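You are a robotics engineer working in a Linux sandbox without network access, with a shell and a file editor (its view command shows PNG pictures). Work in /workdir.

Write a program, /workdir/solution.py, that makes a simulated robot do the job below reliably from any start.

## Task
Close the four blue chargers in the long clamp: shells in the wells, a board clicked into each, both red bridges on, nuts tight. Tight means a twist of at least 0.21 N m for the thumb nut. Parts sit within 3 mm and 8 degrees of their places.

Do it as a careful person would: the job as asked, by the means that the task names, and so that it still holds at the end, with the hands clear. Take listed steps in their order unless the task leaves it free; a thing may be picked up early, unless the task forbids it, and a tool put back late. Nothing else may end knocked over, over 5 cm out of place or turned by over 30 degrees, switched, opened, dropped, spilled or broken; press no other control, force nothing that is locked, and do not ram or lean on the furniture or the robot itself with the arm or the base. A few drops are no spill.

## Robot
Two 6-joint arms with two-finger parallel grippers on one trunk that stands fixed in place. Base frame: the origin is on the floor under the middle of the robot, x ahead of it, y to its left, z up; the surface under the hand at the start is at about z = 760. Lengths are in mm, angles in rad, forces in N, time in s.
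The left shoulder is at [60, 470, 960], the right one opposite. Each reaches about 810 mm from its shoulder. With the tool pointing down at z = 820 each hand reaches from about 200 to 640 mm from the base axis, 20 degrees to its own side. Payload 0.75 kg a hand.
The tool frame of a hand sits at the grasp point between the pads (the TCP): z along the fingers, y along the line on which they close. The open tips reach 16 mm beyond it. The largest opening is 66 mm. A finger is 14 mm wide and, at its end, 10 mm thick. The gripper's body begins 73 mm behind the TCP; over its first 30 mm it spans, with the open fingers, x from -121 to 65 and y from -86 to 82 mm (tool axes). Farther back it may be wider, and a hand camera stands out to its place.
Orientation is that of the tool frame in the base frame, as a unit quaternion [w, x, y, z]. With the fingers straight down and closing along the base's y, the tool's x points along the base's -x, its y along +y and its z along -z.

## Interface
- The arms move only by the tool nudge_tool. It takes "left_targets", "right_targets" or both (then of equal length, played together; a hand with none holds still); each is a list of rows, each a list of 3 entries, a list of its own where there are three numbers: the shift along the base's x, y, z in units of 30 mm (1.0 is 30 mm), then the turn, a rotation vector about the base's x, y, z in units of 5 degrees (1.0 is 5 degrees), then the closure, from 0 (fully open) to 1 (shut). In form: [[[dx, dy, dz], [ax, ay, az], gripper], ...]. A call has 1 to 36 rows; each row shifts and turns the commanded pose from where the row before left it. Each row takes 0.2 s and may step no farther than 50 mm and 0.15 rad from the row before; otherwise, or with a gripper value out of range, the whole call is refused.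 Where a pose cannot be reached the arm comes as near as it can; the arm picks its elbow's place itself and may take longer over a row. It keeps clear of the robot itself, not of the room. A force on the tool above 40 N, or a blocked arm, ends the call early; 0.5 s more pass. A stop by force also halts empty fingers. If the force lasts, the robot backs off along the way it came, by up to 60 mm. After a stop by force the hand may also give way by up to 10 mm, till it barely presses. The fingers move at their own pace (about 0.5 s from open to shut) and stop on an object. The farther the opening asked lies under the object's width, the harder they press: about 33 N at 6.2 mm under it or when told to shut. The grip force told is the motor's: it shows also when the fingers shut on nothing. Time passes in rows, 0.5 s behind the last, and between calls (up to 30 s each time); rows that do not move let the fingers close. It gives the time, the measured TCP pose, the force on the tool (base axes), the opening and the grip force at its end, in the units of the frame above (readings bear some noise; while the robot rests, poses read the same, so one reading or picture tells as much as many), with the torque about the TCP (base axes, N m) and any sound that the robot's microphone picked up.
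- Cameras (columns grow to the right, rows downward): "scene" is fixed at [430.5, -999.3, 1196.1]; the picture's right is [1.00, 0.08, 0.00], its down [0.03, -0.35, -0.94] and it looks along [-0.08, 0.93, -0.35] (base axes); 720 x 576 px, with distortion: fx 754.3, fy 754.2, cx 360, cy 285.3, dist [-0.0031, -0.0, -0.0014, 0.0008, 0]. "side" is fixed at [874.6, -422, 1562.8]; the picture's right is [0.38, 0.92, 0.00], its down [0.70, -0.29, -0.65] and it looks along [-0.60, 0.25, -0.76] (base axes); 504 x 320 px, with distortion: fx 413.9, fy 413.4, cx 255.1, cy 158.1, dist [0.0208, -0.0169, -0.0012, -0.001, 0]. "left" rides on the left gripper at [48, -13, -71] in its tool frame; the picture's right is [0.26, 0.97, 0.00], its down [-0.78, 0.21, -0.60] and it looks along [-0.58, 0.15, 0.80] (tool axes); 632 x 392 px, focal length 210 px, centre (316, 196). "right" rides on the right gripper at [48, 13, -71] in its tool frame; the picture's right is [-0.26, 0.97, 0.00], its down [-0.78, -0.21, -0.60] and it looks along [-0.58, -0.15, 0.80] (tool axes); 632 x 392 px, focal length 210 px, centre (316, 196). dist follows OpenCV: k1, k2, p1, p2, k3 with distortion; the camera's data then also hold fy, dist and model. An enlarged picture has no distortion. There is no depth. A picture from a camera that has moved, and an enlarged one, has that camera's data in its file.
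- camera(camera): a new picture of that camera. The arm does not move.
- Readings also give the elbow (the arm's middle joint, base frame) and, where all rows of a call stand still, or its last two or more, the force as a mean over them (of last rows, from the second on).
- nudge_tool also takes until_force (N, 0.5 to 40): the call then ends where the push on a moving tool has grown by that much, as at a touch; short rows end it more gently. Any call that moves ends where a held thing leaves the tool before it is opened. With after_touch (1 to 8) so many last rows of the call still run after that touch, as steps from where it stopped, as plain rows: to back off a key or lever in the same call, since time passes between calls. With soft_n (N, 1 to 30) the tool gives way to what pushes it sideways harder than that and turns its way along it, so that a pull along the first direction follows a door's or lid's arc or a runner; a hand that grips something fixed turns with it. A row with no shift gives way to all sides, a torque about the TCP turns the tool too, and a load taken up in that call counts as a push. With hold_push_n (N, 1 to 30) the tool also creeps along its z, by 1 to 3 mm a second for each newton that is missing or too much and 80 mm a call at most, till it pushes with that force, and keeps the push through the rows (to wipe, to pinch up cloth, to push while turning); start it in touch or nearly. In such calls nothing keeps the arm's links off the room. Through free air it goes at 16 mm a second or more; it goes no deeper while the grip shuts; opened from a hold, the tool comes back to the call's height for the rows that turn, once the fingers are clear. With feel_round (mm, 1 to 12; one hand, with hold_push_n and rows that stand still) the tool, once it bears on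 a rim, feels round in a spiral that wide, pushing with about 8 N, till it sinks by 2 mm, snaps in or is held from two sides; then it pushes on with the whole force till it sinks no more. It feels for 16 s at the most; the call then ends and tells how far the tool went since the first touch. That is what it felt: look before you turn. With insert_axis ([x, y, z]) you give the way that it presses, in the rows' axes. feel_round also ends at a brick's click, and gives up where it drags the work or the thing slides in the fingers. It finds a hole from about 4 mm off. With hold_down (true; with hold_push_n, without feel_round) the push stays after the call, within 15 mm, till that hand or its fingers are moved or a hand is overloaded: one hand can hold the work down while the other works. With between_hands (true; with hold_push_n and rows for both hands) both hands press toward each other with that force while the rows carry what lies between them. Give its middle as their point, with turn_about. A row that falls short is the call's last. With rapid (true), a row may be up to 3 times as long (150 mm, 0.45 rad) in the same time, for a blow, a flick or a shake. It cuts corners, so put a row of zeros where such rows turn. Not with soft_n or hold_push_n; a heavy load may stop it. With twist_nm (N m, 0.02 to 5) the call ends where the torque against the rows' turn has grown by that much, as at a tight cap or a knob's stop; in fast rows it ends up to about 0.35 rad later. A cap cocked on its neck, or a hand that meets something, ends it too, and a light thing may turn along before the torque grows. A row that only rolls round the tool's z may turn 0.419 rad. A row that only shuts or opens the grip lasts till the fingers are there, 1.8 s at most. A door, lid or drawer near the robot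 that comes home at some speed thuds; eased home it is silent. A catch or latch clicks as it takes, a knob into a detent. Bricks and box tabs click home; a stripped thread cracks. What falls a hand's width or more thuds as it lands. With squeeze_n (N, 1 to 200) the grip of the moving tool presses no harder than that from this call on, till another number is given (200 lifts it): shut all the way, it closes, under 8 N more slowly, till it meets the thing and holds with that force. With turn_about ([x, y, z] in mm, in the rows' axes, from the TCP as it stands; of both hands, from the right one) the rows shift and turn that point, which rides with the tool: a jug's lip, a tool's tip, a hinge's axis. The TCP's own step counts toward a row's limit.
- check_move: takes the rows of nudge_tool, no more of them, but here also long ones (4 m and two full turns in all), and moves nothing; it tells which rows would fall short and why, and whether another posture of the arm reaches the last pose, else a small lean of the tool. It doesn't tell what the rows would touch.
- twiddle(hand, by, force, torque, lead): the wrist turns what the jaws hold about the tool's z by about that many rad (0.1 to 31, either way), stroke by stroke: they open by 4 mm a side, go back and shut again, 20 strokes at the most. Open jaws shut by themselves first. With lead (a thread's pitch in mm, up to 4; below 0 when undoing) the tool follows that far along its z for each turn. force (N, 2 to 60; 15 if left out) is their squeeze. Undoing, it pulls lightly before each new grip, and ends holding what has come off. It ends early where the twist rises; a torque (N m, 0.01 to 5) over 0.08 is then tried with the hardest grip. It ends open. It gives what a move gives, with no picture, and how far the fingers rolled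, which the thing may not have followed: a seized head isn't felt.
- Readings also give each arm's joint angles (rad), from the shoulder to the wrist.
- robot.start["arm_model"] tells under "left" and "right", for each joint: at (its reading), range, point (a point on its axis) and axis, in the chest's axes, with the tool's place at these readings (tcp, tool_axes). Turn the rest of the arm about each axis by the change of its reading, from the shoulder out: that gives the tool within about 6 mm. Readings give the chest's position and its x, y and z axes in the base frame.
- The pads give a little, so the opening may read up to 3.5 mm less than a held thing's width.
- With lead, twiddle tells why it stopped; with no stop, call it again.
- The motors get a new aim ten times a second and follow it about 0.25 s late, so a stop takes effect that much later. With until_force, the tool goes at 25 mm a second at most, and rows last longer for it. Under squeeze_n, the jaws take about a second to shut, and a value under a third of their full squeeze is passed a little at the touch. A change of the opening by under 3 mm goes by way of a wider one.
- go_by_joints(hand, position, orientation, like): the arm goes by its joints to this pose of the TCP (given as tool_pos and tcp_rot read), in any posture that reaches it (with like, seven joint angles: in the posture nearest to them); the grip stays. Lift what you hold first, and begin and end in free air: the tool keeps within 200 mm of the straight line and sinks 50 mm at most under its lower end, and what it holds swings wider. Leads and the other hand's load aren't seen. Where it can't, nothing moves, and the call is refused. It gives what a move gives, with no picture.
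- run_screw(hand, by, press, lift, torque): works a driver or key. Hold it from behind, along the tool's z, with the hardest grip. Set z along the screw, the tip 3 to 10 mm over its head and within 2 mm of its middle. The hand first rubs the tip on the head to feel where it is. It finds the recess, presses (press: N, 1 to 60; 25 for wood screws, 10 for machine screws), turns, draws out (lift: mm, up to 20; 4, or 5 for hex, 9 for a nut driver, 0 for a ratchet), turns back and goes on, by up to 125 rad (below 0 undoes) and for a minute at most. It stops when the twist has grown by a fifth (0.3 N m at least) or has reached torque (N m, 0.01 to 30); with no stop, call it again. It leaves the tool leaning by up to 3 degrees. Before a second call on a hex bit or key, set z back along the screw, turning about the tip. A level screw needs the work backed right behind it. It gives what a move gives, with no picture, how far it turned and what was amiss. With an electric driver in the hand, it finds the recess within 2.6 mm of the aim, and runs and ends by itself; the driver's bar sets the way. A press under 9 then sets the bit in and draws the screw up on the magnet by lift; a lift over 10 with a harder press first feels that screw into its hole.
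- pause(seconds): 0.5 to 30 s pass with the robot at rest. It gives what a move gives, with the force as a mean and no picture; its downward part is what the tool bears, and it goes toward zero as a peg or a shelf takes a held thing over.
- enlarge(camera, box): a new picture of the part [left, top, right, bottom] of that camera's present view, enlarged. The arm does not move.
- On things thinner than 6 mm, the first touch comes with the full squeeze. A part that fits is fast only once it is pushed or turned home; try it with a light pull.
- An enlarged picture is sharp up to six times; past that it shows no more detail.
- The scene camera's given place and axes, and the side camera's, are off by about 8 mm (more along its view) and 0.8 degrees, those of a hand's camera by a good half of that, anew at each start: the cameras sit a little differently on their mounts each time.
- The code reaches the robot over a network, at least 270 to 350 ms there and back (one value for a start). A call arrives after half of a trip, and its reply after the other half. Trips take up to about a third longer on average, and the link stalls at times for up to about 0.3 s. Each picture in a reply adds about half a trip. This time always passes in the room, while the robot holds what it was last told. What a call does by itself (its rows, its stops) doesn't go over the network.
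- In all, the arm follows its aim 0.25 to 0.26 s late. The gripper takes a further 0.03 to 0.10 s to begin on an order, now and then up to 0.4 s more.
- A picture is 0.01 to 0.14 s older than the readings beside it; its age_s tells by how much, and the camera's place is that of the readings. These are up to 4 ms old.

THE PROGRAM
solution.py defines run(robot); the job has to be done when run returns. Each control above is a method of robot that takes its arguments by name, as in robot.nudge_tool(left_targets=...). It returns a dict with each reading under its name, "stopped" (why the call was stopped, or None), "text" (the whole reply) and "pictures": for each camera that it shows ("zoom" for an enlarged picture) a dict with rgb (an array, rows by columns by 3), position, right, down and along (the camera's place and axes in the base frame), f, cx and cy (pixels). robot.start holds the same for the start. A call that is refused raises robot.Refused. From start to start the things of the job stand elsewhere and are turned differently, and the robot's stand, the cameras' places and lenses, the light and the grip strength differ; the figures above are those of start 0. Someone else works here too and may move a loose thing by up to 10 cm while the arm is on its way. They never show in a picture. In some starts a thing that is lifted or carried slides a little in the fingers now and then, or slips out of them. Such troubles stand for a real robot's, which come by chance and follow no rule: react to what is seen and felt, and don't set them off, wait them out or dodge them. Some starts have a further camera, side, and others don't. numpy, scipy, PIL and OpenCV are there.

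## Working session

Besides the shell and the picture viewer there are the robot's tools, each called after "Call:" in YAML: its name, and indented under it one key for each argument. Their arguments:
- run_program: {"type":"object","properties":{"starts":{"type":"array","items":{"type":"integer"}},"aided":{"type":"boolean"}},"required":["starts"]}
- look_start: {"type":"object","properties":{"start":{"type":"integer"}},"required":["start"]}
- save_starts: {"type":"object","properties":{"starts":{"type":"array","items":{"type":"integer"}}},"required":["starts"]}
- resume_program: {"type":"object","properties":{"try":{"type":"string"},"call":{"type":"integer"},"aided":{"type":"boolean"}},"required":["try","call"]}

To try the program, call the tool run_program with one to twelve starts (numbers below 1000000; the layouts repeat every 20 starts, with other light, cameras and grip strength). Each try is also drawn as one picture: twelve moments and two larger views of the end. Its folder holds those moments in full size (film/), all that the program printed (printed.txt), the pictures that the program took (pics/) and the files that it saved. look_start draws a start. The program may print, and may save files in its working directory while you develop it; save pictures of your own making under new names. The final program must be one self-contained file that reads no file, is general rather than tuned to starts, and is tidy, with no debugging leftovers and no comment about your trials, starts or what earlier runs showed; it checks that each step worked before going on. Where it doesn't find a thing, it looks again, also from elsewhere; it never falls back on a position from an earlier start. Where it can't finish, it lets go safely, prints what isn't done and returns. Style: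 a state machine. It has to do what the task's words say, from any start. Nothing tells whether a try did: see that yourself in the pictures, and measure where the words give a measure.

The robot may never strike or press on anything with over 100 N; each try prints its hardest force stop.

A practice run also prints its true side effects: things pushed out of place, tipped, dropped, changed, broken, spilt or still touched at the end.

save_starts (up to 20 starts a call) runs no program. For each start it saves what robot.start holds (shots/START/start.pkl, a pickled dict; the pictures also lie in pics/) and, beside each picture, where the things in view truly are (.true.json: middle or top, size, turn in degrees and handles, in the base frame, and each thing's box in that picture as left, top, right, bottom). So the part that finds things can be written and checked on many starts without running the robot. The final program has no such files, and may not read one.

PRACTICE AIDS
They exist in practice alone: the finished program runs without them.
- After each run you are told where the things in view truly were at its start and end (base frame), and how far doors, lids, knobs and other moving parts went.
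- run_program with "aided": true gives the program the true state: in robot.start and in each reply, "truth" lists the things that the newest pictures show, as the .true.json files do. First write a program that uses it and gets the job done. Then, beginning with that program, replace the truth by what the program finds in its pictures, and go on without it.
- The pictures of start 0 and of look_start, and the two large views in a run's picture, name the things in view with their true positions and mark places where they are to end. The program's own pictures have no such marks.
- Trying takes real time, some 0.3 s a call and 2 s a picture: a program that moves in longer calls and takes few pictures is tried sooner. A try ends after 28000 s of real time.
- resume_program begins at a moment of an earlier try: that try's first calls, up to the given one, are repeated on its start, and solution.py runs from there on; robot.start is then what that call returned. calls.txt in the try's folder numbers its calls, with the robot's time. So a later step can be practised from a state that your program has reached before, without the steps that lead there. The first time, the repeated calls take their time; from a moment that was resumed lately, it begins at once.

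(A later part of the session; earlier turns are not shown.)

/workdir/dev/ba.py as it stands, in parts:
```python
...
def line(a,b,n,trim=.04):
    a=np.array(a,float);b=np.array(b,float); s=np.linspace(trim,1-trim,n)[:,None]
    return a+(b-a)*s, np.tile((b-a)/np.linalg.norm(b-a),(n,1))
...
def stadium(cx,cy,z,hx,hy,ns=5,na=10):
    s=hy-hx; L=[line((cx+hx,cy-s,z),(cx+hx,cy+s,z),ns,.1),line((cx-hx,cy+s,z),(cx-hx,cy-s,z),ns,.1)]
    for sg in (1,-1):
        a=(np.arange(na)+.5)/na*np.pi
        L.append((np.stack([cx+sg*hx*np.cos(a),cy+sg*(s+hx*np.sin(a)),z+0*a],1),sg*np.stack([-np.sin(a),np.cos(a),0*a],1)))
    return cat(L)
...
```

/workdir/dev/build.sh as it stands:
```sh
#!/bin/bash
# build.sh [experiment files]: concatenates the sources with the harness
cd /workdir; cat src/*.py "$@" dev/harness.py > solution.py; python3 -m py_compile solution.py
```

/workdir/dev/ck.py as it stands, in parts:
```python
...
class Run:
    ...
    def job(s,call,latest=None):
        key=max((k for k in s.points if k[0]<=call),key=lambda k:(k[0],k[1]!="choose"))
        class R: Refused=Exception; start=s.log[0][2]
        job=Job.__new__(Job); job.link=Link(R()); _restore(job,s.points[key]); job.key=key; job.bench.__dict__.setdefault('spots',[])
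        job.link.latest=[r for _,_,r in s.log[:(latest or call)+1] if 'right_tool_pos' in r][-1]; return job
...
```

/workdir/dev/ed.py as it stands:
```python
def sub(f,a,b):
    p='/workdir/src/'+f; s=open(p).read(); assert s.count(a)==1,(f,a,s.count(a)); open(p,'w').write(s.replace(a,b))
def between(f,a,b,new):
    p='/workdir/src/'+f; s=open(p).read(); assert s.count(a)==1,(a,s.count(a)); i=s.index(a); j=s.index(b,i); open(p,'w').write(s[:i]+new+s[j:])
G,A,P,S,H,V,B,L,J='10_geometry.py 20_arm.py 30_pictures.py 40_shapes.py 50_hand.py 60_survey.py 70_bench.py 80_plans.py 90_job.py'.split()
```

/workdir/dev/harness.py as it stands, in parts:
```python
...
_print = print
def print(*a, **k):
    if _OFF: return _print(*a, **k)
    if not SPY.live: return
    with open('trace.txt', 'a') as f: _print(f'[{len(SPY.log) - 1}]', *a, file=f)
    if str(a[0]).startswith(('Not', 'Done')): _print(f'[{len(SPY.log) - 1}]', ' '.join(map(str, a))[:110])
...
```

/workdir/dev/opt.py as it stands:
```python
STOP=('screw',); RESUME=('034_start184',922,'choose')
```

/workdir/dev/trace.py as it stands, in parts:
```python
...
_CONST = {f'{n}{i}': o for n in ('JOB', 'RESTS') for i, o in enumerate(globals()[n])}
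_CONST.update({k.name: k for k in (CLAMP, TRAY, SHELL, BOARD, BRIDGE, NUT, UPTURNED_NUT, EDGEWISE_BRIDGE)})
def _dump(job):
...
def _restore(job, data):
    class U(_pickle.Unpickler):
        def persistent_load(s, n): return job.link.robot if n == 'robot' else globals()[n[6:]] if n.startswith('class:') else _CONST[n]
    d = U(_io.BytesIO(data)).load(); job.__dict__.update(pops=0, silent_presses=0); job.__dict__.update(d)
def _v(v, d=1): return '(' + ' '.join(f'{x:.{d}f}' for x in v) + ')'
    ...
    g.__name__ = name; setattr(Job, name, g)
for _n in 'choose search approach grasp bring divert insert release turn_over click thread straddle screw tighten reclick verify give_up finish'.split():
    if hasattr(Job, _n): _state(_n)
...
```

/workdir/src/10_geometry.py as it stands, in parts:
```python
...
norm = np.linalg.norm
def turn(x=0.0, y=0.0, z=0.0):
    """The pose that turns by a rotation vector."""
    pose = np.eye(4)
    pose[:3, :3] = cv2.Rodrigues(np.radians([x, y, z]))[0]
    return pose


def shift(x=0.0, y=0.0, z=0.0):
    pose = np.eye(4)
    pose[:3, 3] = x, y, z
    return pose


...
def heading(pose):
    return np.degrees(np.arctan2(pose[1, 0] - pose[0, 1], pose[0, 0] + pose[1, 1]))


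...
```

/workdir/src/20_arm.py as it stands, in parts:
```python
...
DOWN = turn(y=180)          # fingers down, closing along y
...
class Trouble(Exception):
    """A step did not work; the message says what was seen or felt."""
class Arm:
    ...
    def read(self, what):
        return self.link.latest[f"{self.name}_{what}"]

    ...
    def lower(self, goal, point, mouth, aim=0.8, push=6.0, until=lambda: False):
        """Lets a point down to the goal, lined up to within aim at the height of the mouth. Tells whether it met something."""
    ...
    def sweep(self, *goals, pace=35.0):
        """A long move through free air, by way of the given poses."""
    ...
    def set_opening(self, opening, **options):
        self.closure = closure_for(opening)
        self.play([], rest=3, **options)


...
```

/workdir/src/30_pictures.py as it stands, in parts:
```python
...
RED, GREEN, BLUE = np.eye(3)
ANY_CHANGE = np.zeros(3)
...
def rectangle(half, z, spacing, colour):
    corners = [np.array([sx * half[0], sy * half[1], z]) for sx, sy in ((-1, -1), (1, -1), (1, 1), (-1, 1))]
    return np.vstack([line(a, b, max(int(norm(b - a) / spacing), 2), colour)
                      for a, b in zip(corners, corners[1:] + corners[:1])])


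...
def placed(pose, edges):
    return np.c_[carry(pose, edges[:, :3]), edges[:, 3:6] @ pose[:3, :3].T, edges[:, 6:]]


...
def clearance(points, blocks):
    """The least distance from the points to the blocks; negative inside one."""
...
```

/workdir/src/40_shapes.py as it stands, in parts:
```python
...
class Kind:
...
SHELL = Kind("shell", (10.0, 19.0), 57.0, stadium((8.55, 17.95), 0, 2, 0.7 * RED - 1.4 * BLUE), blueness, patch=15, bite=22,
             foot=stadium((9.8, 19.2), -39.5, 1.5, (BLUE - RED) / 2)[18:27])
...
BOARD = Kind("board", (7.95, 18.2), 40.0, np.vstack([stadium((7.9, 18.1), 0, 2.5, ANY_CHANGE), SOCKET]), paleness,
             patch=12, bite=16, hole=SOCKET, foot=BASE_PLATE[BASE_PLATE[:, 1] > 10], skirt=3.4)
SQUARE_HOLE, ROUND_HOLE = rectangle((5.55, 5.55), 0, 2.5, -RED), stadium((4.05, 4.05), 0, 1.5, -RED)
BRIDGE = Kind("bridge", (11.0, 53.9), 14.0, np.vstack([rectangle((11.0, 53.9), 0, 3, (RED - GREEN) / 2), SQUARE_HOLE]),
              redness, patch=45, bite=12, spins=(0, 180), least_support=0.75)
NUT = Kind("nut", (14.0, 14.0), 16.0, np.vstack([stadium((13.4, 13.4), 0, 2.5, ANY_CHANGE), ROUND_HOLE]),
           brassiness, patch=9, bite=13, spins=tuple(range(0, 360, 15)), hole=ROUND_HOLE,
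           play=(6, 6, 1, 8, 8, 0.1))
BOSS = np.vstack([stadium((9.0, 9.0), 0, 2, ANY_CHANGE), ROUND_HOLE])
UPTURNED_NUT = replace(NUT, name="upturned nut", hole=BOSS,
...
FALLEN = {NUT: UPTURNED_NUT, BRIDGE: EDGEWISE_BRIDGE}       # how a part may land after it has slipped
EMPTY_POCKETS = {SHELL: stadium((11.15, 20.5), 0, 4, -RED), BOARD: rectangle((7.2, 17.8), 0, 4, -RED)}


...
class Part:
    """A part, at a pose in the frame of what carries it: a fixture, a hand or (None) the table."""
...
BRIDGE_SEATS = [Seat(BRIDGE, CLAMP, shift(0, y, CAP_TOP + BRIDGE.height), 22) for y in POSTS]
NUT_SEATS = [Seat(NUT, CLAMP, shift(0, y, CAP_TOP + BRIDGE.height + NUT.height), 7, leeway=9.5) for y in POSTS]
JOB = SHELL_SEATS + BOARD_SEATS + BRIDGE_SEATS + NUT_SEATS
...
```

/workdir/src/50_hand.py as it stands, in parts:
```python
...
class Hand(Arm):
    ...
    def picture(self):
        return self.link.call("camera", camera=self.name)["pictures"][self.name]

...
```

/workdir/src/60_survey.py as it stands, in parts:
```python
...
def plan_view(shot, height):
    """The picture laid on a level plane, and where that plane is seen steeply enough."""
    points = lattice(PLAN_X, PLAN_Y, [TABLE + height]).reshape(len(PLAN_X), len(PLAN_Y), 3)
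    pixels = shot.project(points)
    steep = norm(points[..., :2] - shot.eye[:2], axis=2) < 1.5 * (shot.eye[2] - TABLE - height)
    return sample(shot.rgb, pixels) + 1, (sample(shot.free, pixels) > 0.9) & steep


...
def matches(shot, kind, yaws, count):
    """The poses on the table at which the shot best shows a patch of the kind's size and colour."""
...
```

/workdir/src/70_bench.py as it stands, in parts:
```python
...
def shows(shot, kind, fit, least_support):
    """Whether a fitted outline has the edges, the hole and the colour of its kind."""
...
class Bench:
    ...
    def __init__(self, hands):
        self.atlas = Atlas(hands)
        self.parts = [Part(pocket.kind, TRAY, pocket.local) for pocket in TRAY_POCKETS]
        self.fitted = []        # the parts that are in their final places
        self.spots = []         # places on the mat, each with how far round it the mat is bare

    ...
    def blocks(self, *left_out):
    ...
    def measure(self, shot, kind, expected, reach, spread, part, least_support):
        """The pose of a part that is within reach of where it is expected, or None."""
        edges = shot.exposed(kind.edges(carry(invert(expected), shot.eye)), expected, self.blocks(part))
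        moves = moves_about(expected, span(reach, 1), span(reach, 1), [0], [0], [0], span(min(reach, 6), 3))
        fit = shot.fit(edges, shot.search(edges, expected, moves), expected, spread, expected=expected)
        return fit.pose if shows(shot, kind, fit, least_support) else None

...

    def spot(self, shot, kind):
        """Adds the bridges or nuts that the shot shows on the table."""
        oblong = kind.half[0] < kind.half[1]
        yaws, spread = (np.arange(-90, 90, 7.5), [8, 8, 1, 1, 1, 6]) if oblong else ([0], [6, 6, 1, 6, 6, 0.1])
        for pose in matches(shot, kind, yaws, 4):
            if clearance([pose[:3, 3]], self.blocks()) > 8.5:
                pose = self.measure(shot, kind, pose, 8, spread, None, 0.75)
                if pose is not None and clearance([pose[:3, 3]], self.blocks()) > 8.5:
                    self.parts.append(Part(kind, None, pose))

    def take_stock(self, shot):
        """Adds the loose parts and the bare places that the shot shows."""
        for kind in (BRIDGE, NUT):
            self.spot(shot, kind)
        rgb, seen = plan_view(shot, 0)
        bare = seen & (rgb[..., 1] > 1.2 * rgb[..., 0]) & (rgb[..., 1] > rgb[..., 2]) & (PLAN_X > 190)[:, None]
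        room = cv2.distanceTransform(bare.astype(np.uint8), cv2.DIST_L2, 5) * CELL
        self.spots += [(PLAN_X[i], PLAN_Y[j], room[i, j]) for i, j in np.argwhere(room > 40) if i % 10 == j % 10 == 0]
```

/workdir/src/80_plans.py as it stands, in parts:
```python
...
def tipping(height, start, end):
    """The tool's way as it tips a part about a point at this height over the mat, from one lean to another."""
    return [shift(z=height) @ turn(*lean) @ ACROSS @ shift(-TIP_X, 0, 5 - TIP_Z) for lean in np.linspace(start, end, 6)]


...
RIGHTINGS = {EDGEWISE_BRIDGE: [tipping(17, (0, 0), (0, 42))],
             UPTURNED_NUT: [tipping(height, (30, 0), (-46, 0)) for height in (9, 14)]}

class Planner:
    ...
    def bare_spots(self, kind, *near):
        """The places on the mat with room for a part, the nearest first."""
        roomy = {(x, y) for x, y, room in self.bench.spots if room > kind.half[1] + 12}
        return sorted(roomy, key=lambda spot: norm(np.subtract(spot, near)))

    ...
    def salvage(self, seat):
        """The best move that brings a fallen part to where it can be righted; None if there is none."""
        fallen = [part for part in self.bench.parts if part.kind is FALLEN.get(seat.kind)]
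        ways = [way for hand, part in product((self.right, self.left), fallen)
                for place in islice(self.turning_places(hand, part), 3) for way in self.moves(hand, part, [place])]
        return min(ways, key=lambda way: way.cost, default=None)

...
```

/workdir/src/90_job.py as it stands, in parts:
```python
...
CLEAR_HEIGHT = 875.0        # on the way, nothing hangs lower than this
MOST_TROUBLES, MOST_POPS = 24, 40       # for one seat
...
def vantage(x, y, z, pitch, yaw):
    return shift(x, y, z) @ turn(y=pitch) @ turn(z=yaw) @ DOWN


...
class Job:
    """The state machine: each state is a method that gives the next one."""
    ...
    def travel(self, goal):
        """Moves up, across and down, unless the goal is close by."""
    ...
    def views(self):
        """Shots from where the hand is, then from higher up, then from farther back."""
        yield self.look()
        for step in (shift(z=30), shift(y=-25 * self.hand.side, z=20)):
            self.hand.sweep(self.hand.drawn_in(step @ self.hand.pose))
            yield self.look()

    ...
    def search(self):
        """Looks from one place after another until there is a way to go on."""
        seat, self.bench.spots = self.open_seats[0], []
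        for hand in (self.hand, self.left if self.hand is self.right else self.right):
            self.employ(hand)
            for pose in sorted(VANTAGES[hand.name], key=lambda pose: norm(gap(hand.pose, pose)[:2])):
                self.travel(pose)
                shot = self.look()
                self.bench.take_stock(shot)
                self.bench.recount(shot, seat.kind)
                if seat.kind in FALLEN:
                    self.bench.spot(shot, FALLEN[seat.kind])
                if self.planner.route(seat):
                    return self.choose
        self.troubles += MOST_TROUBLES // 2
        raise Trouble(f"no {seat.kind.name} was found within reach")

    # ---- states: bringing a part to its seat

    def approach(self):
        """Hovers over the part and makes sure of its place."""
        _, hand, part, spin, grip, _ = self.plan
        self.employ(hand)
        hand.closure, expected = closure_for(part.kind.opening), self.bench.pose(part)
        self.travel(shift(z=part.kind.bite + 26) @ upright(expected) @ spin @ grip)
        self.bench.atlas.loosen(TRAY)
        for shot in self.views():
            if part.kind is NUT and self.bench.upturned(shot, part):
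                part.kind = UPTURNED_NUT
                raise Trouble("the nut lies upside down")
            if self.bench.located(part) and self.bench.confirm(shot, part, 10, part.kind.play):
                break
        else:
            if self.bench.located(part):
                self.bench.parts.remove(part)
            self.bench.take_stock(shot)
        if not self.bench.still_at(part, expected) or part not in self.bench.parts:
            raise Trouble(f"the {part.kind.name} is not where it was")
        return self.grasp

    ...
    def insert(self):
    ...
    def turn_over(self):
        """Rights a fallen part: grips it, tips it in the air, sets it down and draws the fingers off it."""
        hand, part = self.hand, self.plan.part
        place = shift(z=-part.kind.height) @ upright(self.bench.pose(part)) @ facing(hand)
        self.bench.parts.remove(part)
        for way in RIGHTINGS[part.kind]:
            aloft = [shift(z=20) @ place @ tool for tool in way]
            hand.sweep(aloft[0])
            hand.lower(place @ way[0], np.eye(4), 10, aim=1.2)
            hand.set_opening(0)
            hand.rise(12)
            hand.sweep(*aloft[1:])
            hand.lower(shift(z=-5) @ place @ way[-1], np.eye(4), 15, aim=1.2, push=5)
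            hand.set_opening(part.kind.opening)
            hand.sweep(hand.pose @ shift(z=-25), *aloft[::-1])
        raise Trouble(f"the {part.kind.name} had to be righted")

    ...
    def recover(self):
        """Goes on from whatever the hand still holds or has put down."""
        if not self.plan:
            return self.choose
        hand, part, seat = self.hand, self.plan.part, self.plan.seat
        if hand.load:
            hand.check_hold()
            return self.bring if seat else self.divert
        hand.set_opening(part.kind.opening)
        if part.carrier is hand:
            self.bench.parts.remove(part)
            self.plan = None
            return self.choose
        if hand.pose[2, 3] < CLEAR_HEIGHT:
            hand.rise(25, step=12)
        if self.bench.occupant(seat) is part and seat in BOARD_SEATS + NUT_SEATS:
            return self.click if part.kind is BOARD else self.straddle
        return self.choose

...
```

View /workdir/tmp/m.png

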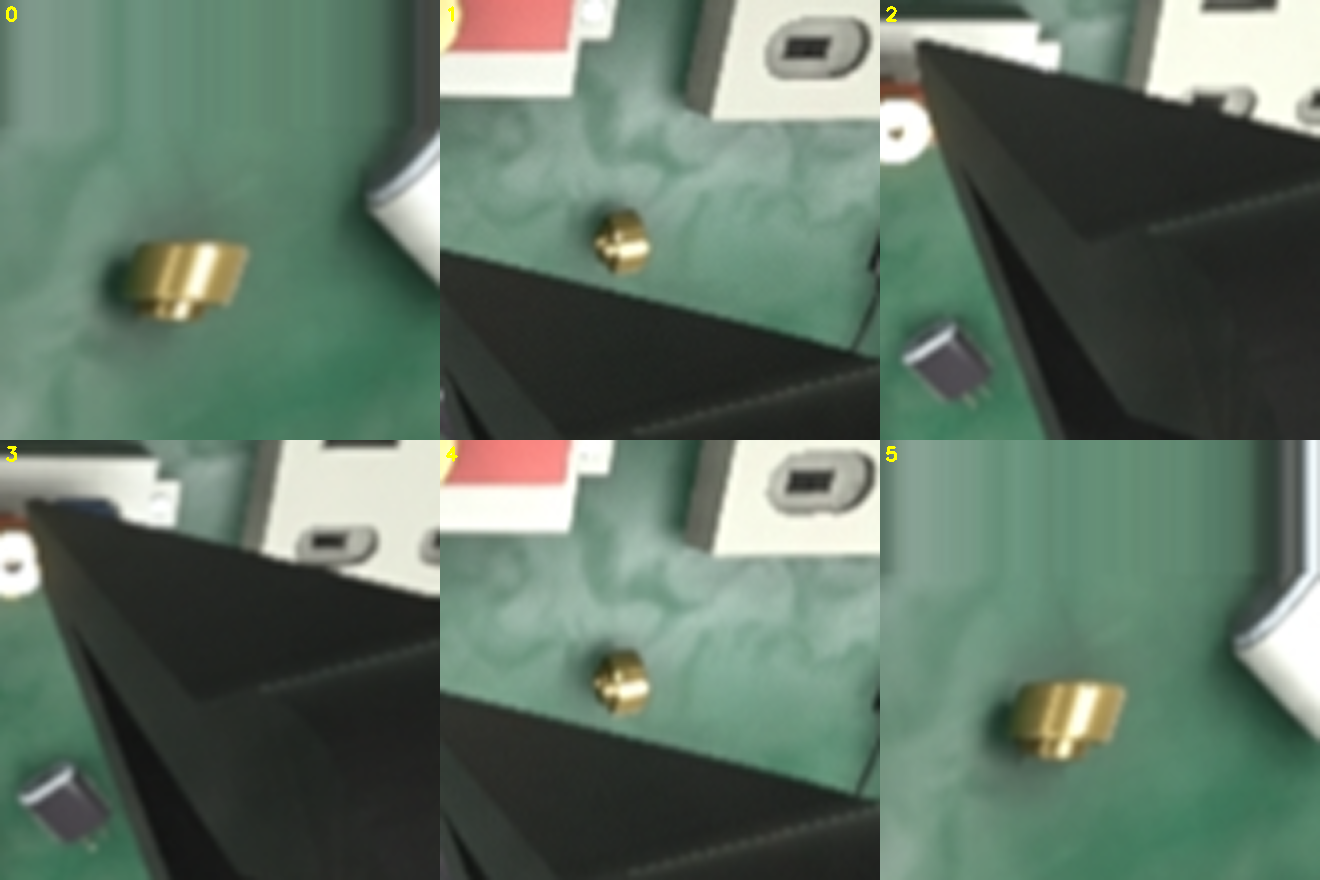

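```bash
cd /workdir/dev; python3 - <<'E'
from ed import *
between(S,"BOSS = np.vstack","EMPTY_POCKETS =",'''
# How a part may land after it has slipped. The nut on its rim has its origin on its axis, which lies along y.
BOSS = np.vstack([stadium((9.0, 9.0), 0, 2, ANY_CHANGE), ROUND_HOLE])
RIM_ARC = placed(turn(x=90), stadium((14.0, 14.0), 0, 2, ANY_CHANGE)[3:19])
UPTURNED_NUT = replace(NUT, name="upturned nut", hole=BOSS,
                       outline=np.vstack([stadium((13.6, 13.6), -4, 2.5, ANY_CHANGE), ROUND_HOLE]))
EDGEWISE_NUT = Kind("edgewise nut", (14.0, 8.0), 14.0, np.vstack(
    [placed(turn(z=spin) @ shift(y=6), np.vstack([RIM_ARC, line((14, -12, 0), (14, 0, 0), 5, ANY_CHANGE)]))
     for spin in (0, 180)]), brassiness, patch=2, bite=5, spins=(0, 180))
EDGEWISE_BRIDGE = replace(BRIDGE, name="edgewise bridge", half=(7.0, 53.9), height=22.0,
                          outline=rectangle((7.0, 53.9), 0, 3, (RED - GREEN) / 2))
FALLEN = {NUT: (UPTURNED_NUT, EDGEWISE_NUT), BRIDGE: (EDGEWISE_BRIDGE,)}
''')
s=open('/workdir/src/40_shapes.py').read()
line_='EMPTY_POCKETS = {SHELL: stadium((11.15, 20.5), 0, 4, -RED), BOARD: rectangle((7.2, 17.8), 0, 4, -RED)}\n'
s=s.replace(line_,'').replace('\n# How a part may land',line_+'\n# How a part may land'); open('/workdir/src/40_shapes.py','w').write(s)
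between(B,"    def spot(self, shot, kind):","        rgb, seen = plan_view(shot, 0)",'''    def spot(self, shot, kind):
        """Adds the bridges or nuts that the shot shows on the table."""
        circular = kind.half[0] == kind.half[1]
        yaws, spread = ([0], [6, 6, 1, 6, 6, 0.1]) if circular else (np.arange(-90, 90, 7.5), [8, 8, 1, 1, 1, 6])
        guesses = sorted(range(-75, 91, 15), key=abs) if kind is EDGEWISE_NUT else [0]
        for patch, guess in product(matches(shot, kind, yaws, 4), guesses):
            if clearance([patch[:3, 3]], self.blocks()) > 8.5:
                pose = self.measure(shot, kind, patch @ turn(z=guess), 8, spread, None, 0.75)
                if pose is not None and clearance([pose[:3, 3]], self.blocks()) > 8.5:
                    self.parts.append(Part(kind, None, pose))

    def take_stock(self, shot):
        """Adds the loose parts and the bare places that the shot shows."""
        for kind in self.sought:
            self.spot(shot, kind)
''')
sub(B,'''        self.spots = [] ''','''        self.sought = [BRIDGE, NUT]     # the kinds that may lie on the table
        self.spots = [] ''')
sub(L,'''             UPTURNED_NUT: [tipping''','''             EDGEWISE_NUT: [tipping(14, (30, 0), (-46, 0))],
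             UPTURNED_NUT: [tipping''')
sub(L,"part.kind is FALLEN.get(seat.kind)]","part.kind in FALLEN.get(seat.kind, ())]")
sub(J,'''                if seat.kind in FALLEN:
                    self.bench.spot(shot, FALLEN[seat.kind])
''','')
sub(J,'''        self.bench.parts.remove(part)
        for way in RIGHTINGS''','''        for way in RIGHTINGS''')
sub(J,"hand.lower(shift(z=-5) @ place @ way[-1]","hand.lower(shift(z=-8) @ place @ way[-1]")
sub(J,'''        if part.carrier is hand:
            self.bench.parts.remove(part)
            self.plan = None
            return self.choose
''','''        if part in self.bench.parts and (part.carrier is hand or part.kind in RIGHTINGS):
            self.bench.parts.remove(part)
            return self.look_below
''')
sub(J,'''    # ---- states: bringing a part to its seat
''','''    def look_below(self):
        """Seeks a part that has slipped or been tipped over, however it has landed."""
        self.bench.sought += [kind for kind in FALLEN.get(self.plan.part.kind, ()) if kind not in self.bench.sought]
        self.plan = None
        self.travel(shift(z=max(CLEAR_HEIGHT - self.hand.pose[2, 3], 0)) @ self.hand.pose)
        for shot in self.views():
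            self.bench.take_stock(shot)
        return self.choose

    # ---- states: bringing a part to its seat
''')
sub(J,'''                part.kind = UPTURNED_NUT
                raise''','''                part.kind, self.plan = UPTURNED_NUT, None
                raise''')
E
cd ..; sed -n '/^SQUARE_HOLE/,/^@dataclass/p' src/40_shapes.py
sed -i "s/UPTURNED_NUT, EDGEWISE_BRIDGE)})/UPTURNED_NUT, EDGEWISE_NUT, EDGEWISE_BRIDGE)})/; s/job.__dict__.update(d)/job.__dict__.update(d); job.bench.__dict__.setdefault('sought', [BRIDGE, NUT])/; s/'choose search approach/'choose search look_below approach/" dev/trace.py
cat > dev/x10.py <<'E'
# practice drops: parts are dropped over the mat and must be found and righted again
_sv=Job.survey; _drops=[]; _rng=np.random.default_rng(); MOST_TROUBLES=30
def survey(job):
    r=_sv(job); job.open_seats[:]=[NUT_SEATS[1]]; return r
Job.survey=survey
_bring=Job.bring; _ch=Job.choose
def _tilts(job,name,at):
    T=[t for t in job.link.latest.get('truth',[]) if name in t['name']]
    return min(((round(norm(np.subtract(t['centre'][:2],at))),t['tilt'],t['centre'],t['yaw']) for t in T),default=None)
def choose(job):
    if getattr(job,'only',None) is not None:   # forget the other part of the kind, but keep it as an obstacle
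        for p in job.bench.parts:
            if p.carrier is None and p.kind in (NUT,BRIDGE) and any(norm(p.local[:2,3]-o)<25 for o in job.only) and p not in job.bench.fitted: job.bench.fitted.append(p)
    return _ch(job)
def bring(job,*a):
    h=job.hand; kind=job.plan.part.kind
    if job.plan.seat not in JOB: return _bring(job)
    if getattr(job,'only',None) is None: job.only=[p.local[:2,3] for p in job.bench.parts if p.carrier is None and p.kind is kind]
    if _drops: _drops[-1]+='ok'
    if len(_drops) in (5,) and kind is NUT:
        job.open_seats[:]=[BRIDGE_SEATS[1]]; job.only=None
    if len(_drops)>=9: raise _End
    x,y=job.planner.bare_spots(BRIDGE,300,-300)[_rng.integers(6)]
    job.travel(vantage(x,y,900,0,heading(h.pose@DOWN)))
    b=np.degrees(np.arctan2(y+470,x-60))
    lean=turn(y=-_rng.uniform(45,55)) if kind is NUT else turn(x=_rng.choice([-1,1])*_rng.uniform(55,70))
    goal=shift(x,y,_rng.uniform(850,890))@turn(z=b-90*(kind is NUT))@lean@DOWN
    if kind is NUT: goal=shift(x,y,_rng.uniform(840,890))@turn(z=b-90)@turn(y=_rng.uniform(60,85))@DOWN
    h.sweep(shift(z=20)@goal); h.sweep(goal); h.set_opening(45); h.load=None
    job.travel(vantage(x,y,905,0,0)); job.hand.picture(); t=_tilts(job,kind.name,(x,y)); print('DROP',kind.name,t)
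    _drops.append(f'{kind.name[0]}{t and t[1]}'); job.troubles=0
    raise Trouble('dropped for practice')
bring.__name__='bring'; Job.bring=bring; Job.choose=choose
_main=main
def main(robot):
    try: _main(robot)
    finally: _print(*_drops)
E
echo "STOP=()" > dev/opt.py; dev/build.sh dev/opt.py dev/trace.py dev/x10.py; python3 - <<'E'
import sys; sys.path.insert(0,'/workdir/dev')
from ck import *
print(EDGEWISE_NUT.outline[:22,:6].round(1))
E
```

```text
SQUARE_HOLE, ROUND_HOLE = rectangle((5.55, 5.55), 0, 2.5, -RED), stadium((4.05, 4.05), 0, 1.5, -RED)
BRIDGE = Kind("bridge", (11.0, 53.9), 14.0, np.vstack([rectangle((11.0, 53.9), 0, 3, (RED - GREEN) / 2), SQUARE_HOLE]),
              redness, patch=45, bite=12, spins=(0, 180), least_support=0.75)
NUT = Kind("nut", (14.0, 14.0), 16.0, np.vstack([stadium((13.4, 13.4), 0, 2.5, ANY_CHANGE), ROUND_HOLE]),
           brassiness, patch=9, bite=13, spins=tuple(range(0, 360, 15)), hole=ROUND_HOLE,
           play=(6, 6, 1, 8, 8, 0.1))
EMPTY_POCKETS = {SHELL: stadium((11.15, 20.5), 0, 4, -RED), BOARD: rectangle((7.2, 17.8), 0, 4, -RED)}

# How a part may land after it has slipped. The nut on its rim has its origin on its axis, which lies along y.
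BOSS = np.vstack([stadium((9.0, 9.0), 0, 2, ANY_CHANGE), ROUND_HOLE])
RIM_ARC = placed(turn(x=90), stadium((14.0, 14.0), 0, 2, ANY_CHANGE)[3:19])
UPTURNED_NUT = replace(NUT, name="upturned nut", hole=BOSS,
                       outline=np.vstack([stadium((13.6, 13.6), -4, 2.5, ANY_CHANGE), ROUND_HOLE]))
EDGEWISE_NUT = Kind("edgewise nut", (14.0, 8.0), 14.0, np.vstack(
    [placed(turn(z=spin) @ shift(y=6), np.vstack([RIM_ARC, line((14, -12, 0), (14, 0, 0), 5, ANY_CHANGE)]))
     for spin in (0, 180)]), brassiness, patch=2, bite=5, spins=(0, 180))
EDGEWISE_BRIDGE = replace(BRIDGE, name="edgewise bridge", half=(7.0, 53.9), height=22.0,
                          outline=rectangle((7.0, 53.9), 0, 3, (RED - GREEN) / 2))
FALLEN = {NUT: (UPTURNED_NUT, EDGEWISE_NUT), BRIDGE: (EDGEWISE_BRIDGE,)}


@dataclass(eq=False)
[[ 12.3   6.    6.7  -0.5   0.    0.9]
 [ 11.2   6.    8.4  -0.6   0.    0.8]
 [  9.9   6.    9.9  -0.7   0.    0.7]
 [  8.4   6.   11.2  -0.8   0.    0.6]
 [  6.7   6.   12.3  -0.9   0.    0.5]
 [  4.9   6.   13.1  -0.9   0.    0.3]
 [  3.    6.   13.7  -1.    0.    0.2]
 [  1.    6.   14.   -1.    0.    0.1]
 [ -1.    6.   14.   -1.   -0.   -0.1]
 [ -3.    6.   13.7  -1.   -0.   -0.2]
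 [ -4.9   6.   13.1  -0.9  -0.   -0.3]
 [ -6.7   6.   12.3  -0.9  -0.   -0.5]
 [ -8.4   6.   11.2  -0.8  -0.   -0.6]
 [ -9.9   6.    9.9  -0.7  -0.   -0.7]
 [-11.2   6.    8.4  -0.6  -0.   -0.8]
 [-12.3   6.    6.7  -0.5  -0.   -0.9]
 [ 14.   -4.    0.    0.    1.    0. ]
 [ 14.   -2.    0.    0.    1.    0. ]
 [ 14.    0.    0.    0.    1.    0. ]
 [ 14.    2.    0.    0.    1.    0. ]
 [ 14.    4.    0.    0.    1.    0. ]
 [-12.3  -6.    6.7   0.5  -0.    0.9]]
```

```bash
cd /workdir; python3 - <<'E'
p='dev/x10.py'; s=open(p).read()
a=s.index("    lean=turn("); b=s.index("    h.sweep(shift(z=20)")
s=s[:a]+'''    goal=shift(x,y,_rng.uniform(885,900))@(turn(z=b+90)@turn(y=-_rng.uniform(60,85)) if kind is NUT else turn(z=b)@turn(x=_rng.uniform(55,75)))@DOWN
'''+s[b:]
open(p,'w').write(s)
E
dev/build.sh dev/opt.py dev/trace.py dev/x10.py
```

```text
(no output)
```

Call:
run_program:
  starts: [220,222,227,233,236,237]
  aided: true

```text
start 220: the program ran to its end; ended at 1175 s after 616 calls; force stops 1, the hardest at 43 N; side effects: bridge is still touched; bridge was dropped, not set down; bridge nut was dropped, not set down; picture: runs/038_start220/film.png
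truly, at the start (base frame, mm): blue shell middle [457.0, 19.0, 793.0], turned -87.0 degrees; blue shell middle [460.0, -41.0, 793.0], turned -87.0 degrees; blue shell middle [463.0, -101.0, 793.0], turned -87.0 degrees; blue shell middle [466.0, -160.0, 793.0], turned -87.0 degrees; red bridge middle [536.0, -129.0, 767.0], turned -73.0 degrees; red bridge middle [313.0, 7.0, 767.0], turned 101.0 degrees; tested board middle [403.0, 17.0, 791.0], turned -87.0 degrees; tested board middle [406.0, -43.0, 791.0], turned -87.0 degrees; tested board middle [409.0, -103.0, 791.0], turned -87.0 degrees; tested board middle [412.0, -163.0, 791.0], turned -87.0 degrees; thumb nut middle [383.0, -379.0, 768.0], turned -62.0 degrees; thumb nut middle [390.0, -282.0, 768.0], turned 133.0 degrees; grey kit tray middle [434.0, -72.0, 774.0], turned -87.0 degrees; test button middle [594.0, 22.0, 787.0], slid to -0.0 (shut 0.0, open 3.0); tester power button middle [594.0, -25.0, 787.0], slid to -0.0 (shut 0.0, open 3.0); usb test plug middle [553.0, -75.0, 764.0], turned -90.0 degrees
truly, at the end (base frame, mm): blue shell middle [457.0, 19.0, 793.0], turned -87.0 degrees; blue shell middle [460.0, -41.0, 793.0], turned -87.0 degrees; blue shell middle [463.0, -101.0, 793.0], turned -87.0 degrees; blue shell middle [466.0, -160.0, 793.0], turned -87.0 degrees; red bridge middle [536.0, -129.0, 767.0], turned -73.0 degrees; red bridge middle [339.0, -325.0, 777.0], turned 7.0 degrees; tested board middle [403.0, 17.0, 791.0], turned -87.0 degrees; tested board middle [406.0, -43.0, 791.0], turned -87.0 degrees; tested board middle [409.0, -103.0, 791.0], turned -87.0 degrees; tested board middle [412.0, -163.0, 791.0], turned -87.0 degrees; thumb nut middle [360.0, -396.0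, 768.0], turned 31.0 degrees; thumb nut middle [390.0, -282.0, 768.0], turned 133.0 degrees; grey kit tray middle [434.0, -72.0, 774.0], turned -87.0 degrees; fitted charger board middle [641.0, -266.0, 770.0], turned -50.0 degrees; charger middle [650.0, -258.0, 770.0], turned -50.0 degrees; screw tub middle [540.0, 400.0, 888.0], turned -90.0 degrees
truly, parts that move: test button slides from 0 (shut) to 3 (open) mm: -0 at the start, -0 to -0 on the way, -0 at the end; tester power button slides from 0 (shut) to 3 (open) mm: -0 at the start, -0 to -0 on the way, -0 at the end
n90ok n0ok n90ok n180ok n180ok n180ok b0ok b180ok b0ok
real time 1488 calls 616 pics 90

start 222: the program ran to its end; ended at 935 s after 506 calls; force stops 0; side effects: bridge is still touched; bridge was dropped, not set down; bridge nut was dropped, not set down; picture: runs/038_start222/film.png
truly, at the start (base frame, mm): blue shell middle [487.0, 192.0, 793.0], turned -96.0 degrees; blue shell middle [480.0, 133.0, 793.0], turned -96.0 degrees; blue shell middle [474.0, 73.0, 793.0], turned -96.0 degrees; blue shell middle [468.0, 13.0, 793.0], turned -96.0 degrees; red bridge middle [324.0, 134.0, 767.0], turned -115.0 degrees; red bridge middle [337.0, -71.0, 767.0], turned 100.0 degrees; tested board middle [433.0, 198.0, 791.0], turned -96.0 degrees; tested board middle [427.0, 138.0, 791.0], turned -96.0 degrees; tested board middle [420.0, 79.0, 791.0], turned -96.0 degrees; tested board middle [414.0, 19.0, 791.0], turned -96.0 degrees; thumb nut middle [377.0, -201.0, 768.0], turned -53.0 degrees; thumb nut middle [511.0, -71.0, 768.0], turned 13.0 degrees; grey kit tray middle [450.0, 106.0, 774.0], turned -96.0 degrees; usb test plug middle [553.0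, 75.0, 764.0], turned -90.0 degrees; tester power button middle [594.0, 125.0, 787.0], slid to -0.0 (shut 0.0, open 3.0); test button middle [594.0, 172.0, 787.0], slid to -0.0 (shut 0.0, open 3.0)
truly, at the end (base frame, mm): 
truly, parts that move: tester power button slides from 0 (shut) to 3 (open) mm: -0 at the start, -0 to -0 on the way, -0 at the end; test button slides from 0 (shut) to 3 (open) mm: -0 at the start, -0 to -0 on the way, -0 at the end
n90ok n180ok n0ok n0ok n180ok n180ok b180ok b180ok bNoneok
real time 1310 calls 506 pics 75

start 227: the program ran to its end; ended at 1374 s after 618 calls; force stops 9, the hardest at 50 N; side effects: none; picture: runs/038_start227/film.png
truly, at the start (base frame, mm): blue shell middle [472.0, 230.0, 793.0], turned -90.0 degrees; blue shell middle [472.0, 170.0, 793.0], turned -90.0 degrees; blue shell middle [472.0, 110.0, 793.0], turned -90.0 degrees; blue shell middle [472.0, 50.0, 793.0], turned -90.0 degrees; red bridge middle [355.0, 53.0, 767.0], turned -97.0 degrees; red bridge middle [351.0, -133.0, 767.0], turned -83.0 degrees; tested board middle [418.0, 230.0, 791.0], turned -90.0 degrees; tested board middle [418.0, 170.0, 791.0], turned -90.0 degrees; tested board middle [418.0, 110.0, 791.0], turned -90.0 degrees; tested board middle [418.0, 50.0, 791.0], turned -90.0 degrees; thumb nut middle [534.0, -51.0, 768.0], turned 81.0 degrees; thumb nut middle [390.0, -236.0, 768.0], turned -94.0 degrees; grey kit tray middle [445.0, 140.0, 774.0], turned -90.0 degrees; usb test plug middle [553.0, 125.0, 764.0], turned -90.0 degrees; fitted charger board middle [617.0, 36.0, 770.0], turned -105.0 degrees; charger middle [628.0, 33.0, 770.0], turned -105.0 degrees
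truly, at the end (base frame, mm): blue shell middle [472.0, 230.0, 793.0], turned -90.0 degrees; blue shell middle [472.0, 170.0, 793.0], turned -90.0 degrees; blue shell middle [472.0, 110.0, 793.0], turned -90.0 degrees; blue shell middle [473.0, 49.0, 793.0], turned -90.0 degrees; red bridge middle [355.0, 53.0, 767.0], turned -97.0 degrees; red bridge middle [351.0, -133.0, 767.0], turned -83.0 degrees; tested board middle [418.0, 230.0, 791.0], turned -90.0 degrees; tested board middle [418.0, 170.0, 791.0], turned -90.0 degrees; tested board middle [418.0, 110.0, 791.0], turned -90.0 degrees; tested board middle [418.0, 50.0, 791.0], turned -90.0 degrees; thumb nut middle [534.0, -51.0, 768.0], turned 81.0 degrees; thumb nut middle [-32.0, -228.0, 54.0], turned 120.0 degrees; grey kit tray middle [445.0, 140.0, 774.0], turned -90.0 degrees; test button middle [593.0, 218.0, 787.0], slid to -0.0 (shut 0.0, open 3.0); screw tub middle [540.0, 600.0, 888.0], turned -90.0 degrees; tester power button middle [594.0, 171.0, 787.0], slid to -0.0 (shut 0.0, open 3.0)
truly, parts that move: test button slides from 0 (shut) to 3 (open) mm: -0 at the start, -0 to -0 on the way, -0 at the end; tester power button slides from 0 (shut) to 3 (open) mm: -0 at the start, -0 to -0 on the way, -0 at the end
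[618] Not done: 1 x nut.
n180ok n180ok n180
real time 2608 calls 618 pics 159

start 233: the program ran to its end; ended at 930 s after 481 calls; force stops 0; side effects: bridge is still touched; bridge nut was dropped, not set down; bridge was dropped, not set down; picture: runs/038_start233/film.png
truly, at the start (base frame, mm): blue shell middle [401.0, 96.0, 793.0], turned -90.0 degrees; blue shell middle [401.0, 36.0, 793.0], turned -90.0 degrees; blue shell middle [401.0, -24.0, 793.0], turned -90.0 degrees; blue shell middle [401.0, -84.0, 793.0], turned -90.0 degrees; red bridge middle [270.0, 141.0, 767.0], turned 62.0 degrees; red bridge middle [271.0, -31.0, 767.0], turned 67.0 degrees; tested board middle [347.0, 96.0, 791.0], turned -90.0 degrees; tested board middle [347.0, 36.0, 791.0], turned -90.0 degrees; tested board middle [347.0, -24.0, 791.0], turned -90.0 degrees; tested board middle [347.0, -84.0, 791.0], turned -90.0 degrees; thumb nut middle [471.0, -99.0, 768.0], turned -150.0 degrees; thumb nut middle [332.0, -245.0, 768.0], turned -43.0 degrees; grey kit tray middle [374.0, 6.0, 774.0], turned -90.0 degrees; usb test plug middle [503.0, 25.0, 764.0], turned -90.0 degrees; tester power button middle [544.0, 75.0, 787.0], slid to -0.0 (shut 0.0, open 3.0); test button middle [544.0, 122.0, 787.0], slid to -0.0 (shut 0.0, open 3.0)
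truly, at the end (base frame, mm): blue shell middle [401.0, 96.0, 793.0], turned -90.0 degrees; blue shell middle [401.0, 36.0, 793.0], turned -90.0 degrees; blue shell middle [401.0, -24.0, 793.0], turned -90.0 degrees; blue shell middle [401.0, -84.0, 793.0], turned -90.0 degrees; red bridge middle [270.0, 141.0, 767.0], turned 62.0 degrees; red bridge middle [249.0, -275.0, 774.0], turned -155.0 degrees; tested board middle [347.0, 96.0, 791.0], turned -90.0 degrees; tested board middle [347.0, 36.0, 791.0], turned -90.0 degrees; tested board middle [347.0, -24.0, 791.0], turned -90.0 degrees; tested board middle [347.0, -84.0, 791.0], turned -90.0 degrees; thumb nut middle [471.0, -99.0, 768.0], turned -150.0 degrees; thumb nut middle [302.0, -219.0, 768.0], turned 109.0 degrees; grey kit tray middle [374.0, 6.0, 774.0], turned -90.0 degrees; screw tub middle [490.0, 500.0, 888.0], turned -90.0 degrees; fitted charger board middle [591.0, -166.0, 770.0], turned -50.0 degrees; charger middle [600.0, -158.0, 770.0], turned -50.0 degrees
truly, parts that move: tester power button slides from 0 (shut) to 3 (open) mm: -0 at the start, -0 to -0 on the way, -0 at the end; test button slides from 0 (shut) to 3 (open) mm: -0 at the start, -0 to -0 on the way, -0 at the end
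n180ok n0ok n180ok n90ok n0ok n180ok b0ok b0ok b0ok
real time 1340 calls 481 pics 74

start 236: the program ran to its end; ended at 1181 s after 650 calls; force stops 2, the hardest at 52 N; side effects: bridge is still touched; bridge nut was dropped, not set down; bridge was dropped, not set down; picture: runs/038_start236/film.png
truly, at the start (base frame, mm): blue shell middle [436.0, 102.0, 793.0], turned -92.0 degrees; blue shell middle [434.0, 42.0, 793.0], turned -92.0 degrees; blue shell middle [432.0, -18.0, 793.0], turned -92.0 degrees; blue shell middle [430.0, -78.0, 793.0], turned -92.0 degrees; red bridge middle [283.0, -53.0, 767.0], turned -136.0 degrees; red bridge middle [322.0, -158.0, 767.0], turned -165.0 degrees; tested board middle [382.0, 104.0, 791.0], turned -92.0 degrees; tested board middle [380.0, 44.0, 791.0], turned -92.0 degrees; tested board middle [378.0, -16.0, 791.0], turned -92.0 degrees; tested board middle [376.0, -76.0, 791.0], turned -92.0 degrees; thumb nut middle [270.0, -230.0, 768.0], turned -104.0 degrees; thumb nut middle [460.0, -271.0, 768.0], turned 122.0 degrees; grey kit tray middle [406.0, 13.0, 774.0], turned -92.0 degrees; test button middle [544.0, 72.0, 787.0], slid to -0.0 (shut 0.0, open 3.0); tester power button middle [544.0, 25.0, 787.0], slid to -0.0 (shut 0.0, open 3.0); usb test plug middle [503.0, -25.0, 764.0], turned -90.0 degrees
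truly, at the end (base frame, mm): blue shell middle [436.0, 102.0, 793.0], turned -92.0 degrees; blue shell middle [434.0, 42.0, 793.0], turned -92.0 degrees; blue shell middle [432.0, -18.0, 793.0], turned -92.0 degrees; blue shell middle [430.0, -78.0, 793.0], turned -92.0 degrees; red bridge middle [338.0, -292.0, 777.0], turned 53.0 degrees; red bridge middle [322.0, -158.0, 767.0], turned -165.0 degrees; tested board middle [382.0, 104.0, 791.0], turned -92.0 degrees; tested board middle [380.0, 44.0, 791.0], turned -92.0 degrees; tested board middle [378.0, -16.0, 791.0], turned -92.0 degrees; tested board middle [376.0, -76.0, 791.0], turned -92.0 degrees; thumb nut middle [292.0, -244.0, 768.0], turned -67.0 degrees; thumb nut middle [460.0, -271.0, 768.0], turned 122.0 degrees; fitted charger board middle [591.0, -216.0, 770.0], turned -50.0 degrees; charger middle [600.0, -208.0, 770.0], turned -50.0 degrees; fitted charger board middle [567.0, -114.0, 770.0], turned -105.0 degrees; closing jig middle [630.0, -330.0, 781.0], turned -90.0 degrees
truly, parts that move: test button slides from 0 (shut) to 3 (open) mm: -0 at the start, -0 to -0 on the way, -0 at the end; tester power button slides from 0 (shut) to 3 (open) mm: -0 at the start, -0 to -0 on the way, -0 at the end
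n0ok n90ok n90ok n180ok n180ok n0ok b180ok b0ok b0ok
real time 1700 calls 650 pics 98

start 237: the program ran to its end; ended at 787 s after 404 calls; force stops 0; side effects: bridge is still touched; bridge was dropped, not set down; bridge nut was dropped, not set down; picture: runs/038_start237/film.png
truly, at the start (base frame, mm): blue shell middle [415.0, 196.0, 793.0], turned -90.0 degrees; blue shell middle [415.0, 136.0, 793.0], turned -90.0 degrees; blue shell middle [414.0, 76.0, 793.0], turned -90.0 degrees; blue shell middle [414.0, 16.0, 793.0], turned -90.0 degrees; red bridge middle [292.0, -168.0, 767.0], turned -164.0 degrees; red bridge middle [276.0, 12.0, 767.0], turned -69.0 degrees; tested board middle [361.0, 196.0, 791.0], turned -90.0 degrees; tested board middle [361.0, 136.0, 791.0], turned -90.0 degrees; tested board middle [360.0, 76.0, 791.0], turned -90.0 degrees; tested board middle [360.0, 16.0, 791.0], turned -90.0 degrees; thumb nut middle [474.0, -91.0, 768.0], turned 4.0 degrees; thumb nut middle [308.0, -262.0, 768.0], turned 119.0 degrees; grey kit tray middle [388.0, 106.0, 774.0], turned -90.0 degrees; usb test plug middle [503.0, 75.0, 764.0], turned -90.0 degrees; tester power button middle [544.0, 125.0, 787.0], slid to -0.0 (shut 0.0, open 3.0); fitted charger board middle [567.0, -14.0, 770.0], turned -105.0 degrees
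truly, at the end (base frame, mm): blue shell middle [415.0, 196.0, 793.0], turned -90.0 degrees; blue shell middle [415.0, 136.0, 793.0], turned -90.0 degrees; blue shell middle [414.0, 76.0, 793.0], turned -90.0 degrees; blue shell middle [414.0, 16.0, 793.0], turned -90.0 degrees; red bridge middle [292.0, -168.0, 767.0], turned -164.0 degrees; red bridge middle [250.0, -290.0, 768.0], turned 18.0 degrees; tested board middle [361.0, 196.0, 791.0], turned -90.0 degrees; tested board middle [361.0, 136.0, 791.0], turned -90.0 degrees; tested board middle [360.0, 76.0, 791.0], turned -90.0 degrees; tested board middle [360.0, 16.0, 791.0], turned -90.0 degrees; thumb nut middle [474.0, -91.0, 768.0], turned 4.0 degrees; thumb nut middle [309.0, -419.0, 768.0], turned -136.0 degrees; grey kit tray middle [388.0, 106.0, 774.0], turned -90.0 degrees; screw tub middle [490.0, 550.0, 888.0], turned -90.0 degrees; fitted charger board middle [591.0, -116.0, 770.0], turned -50.0 degrees; closing jig middle [630.0, -230.0, 781.0], turned -90.0 degrees
truly, parts that move: tester power button slides from 0 (shut) to 3 (open) mm: -0 at the start, -0 to -0 on the way, -0 at the end; test button slides from 0 (shut) to 3 (open) mm: -0 at the start, -0 to -0 on the way, -0 at the end
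n0ok n0ok n0ok n180ok n0ok n180ok b0ok b90ok b0ok
real time 1002 calls 404 pics 67
```

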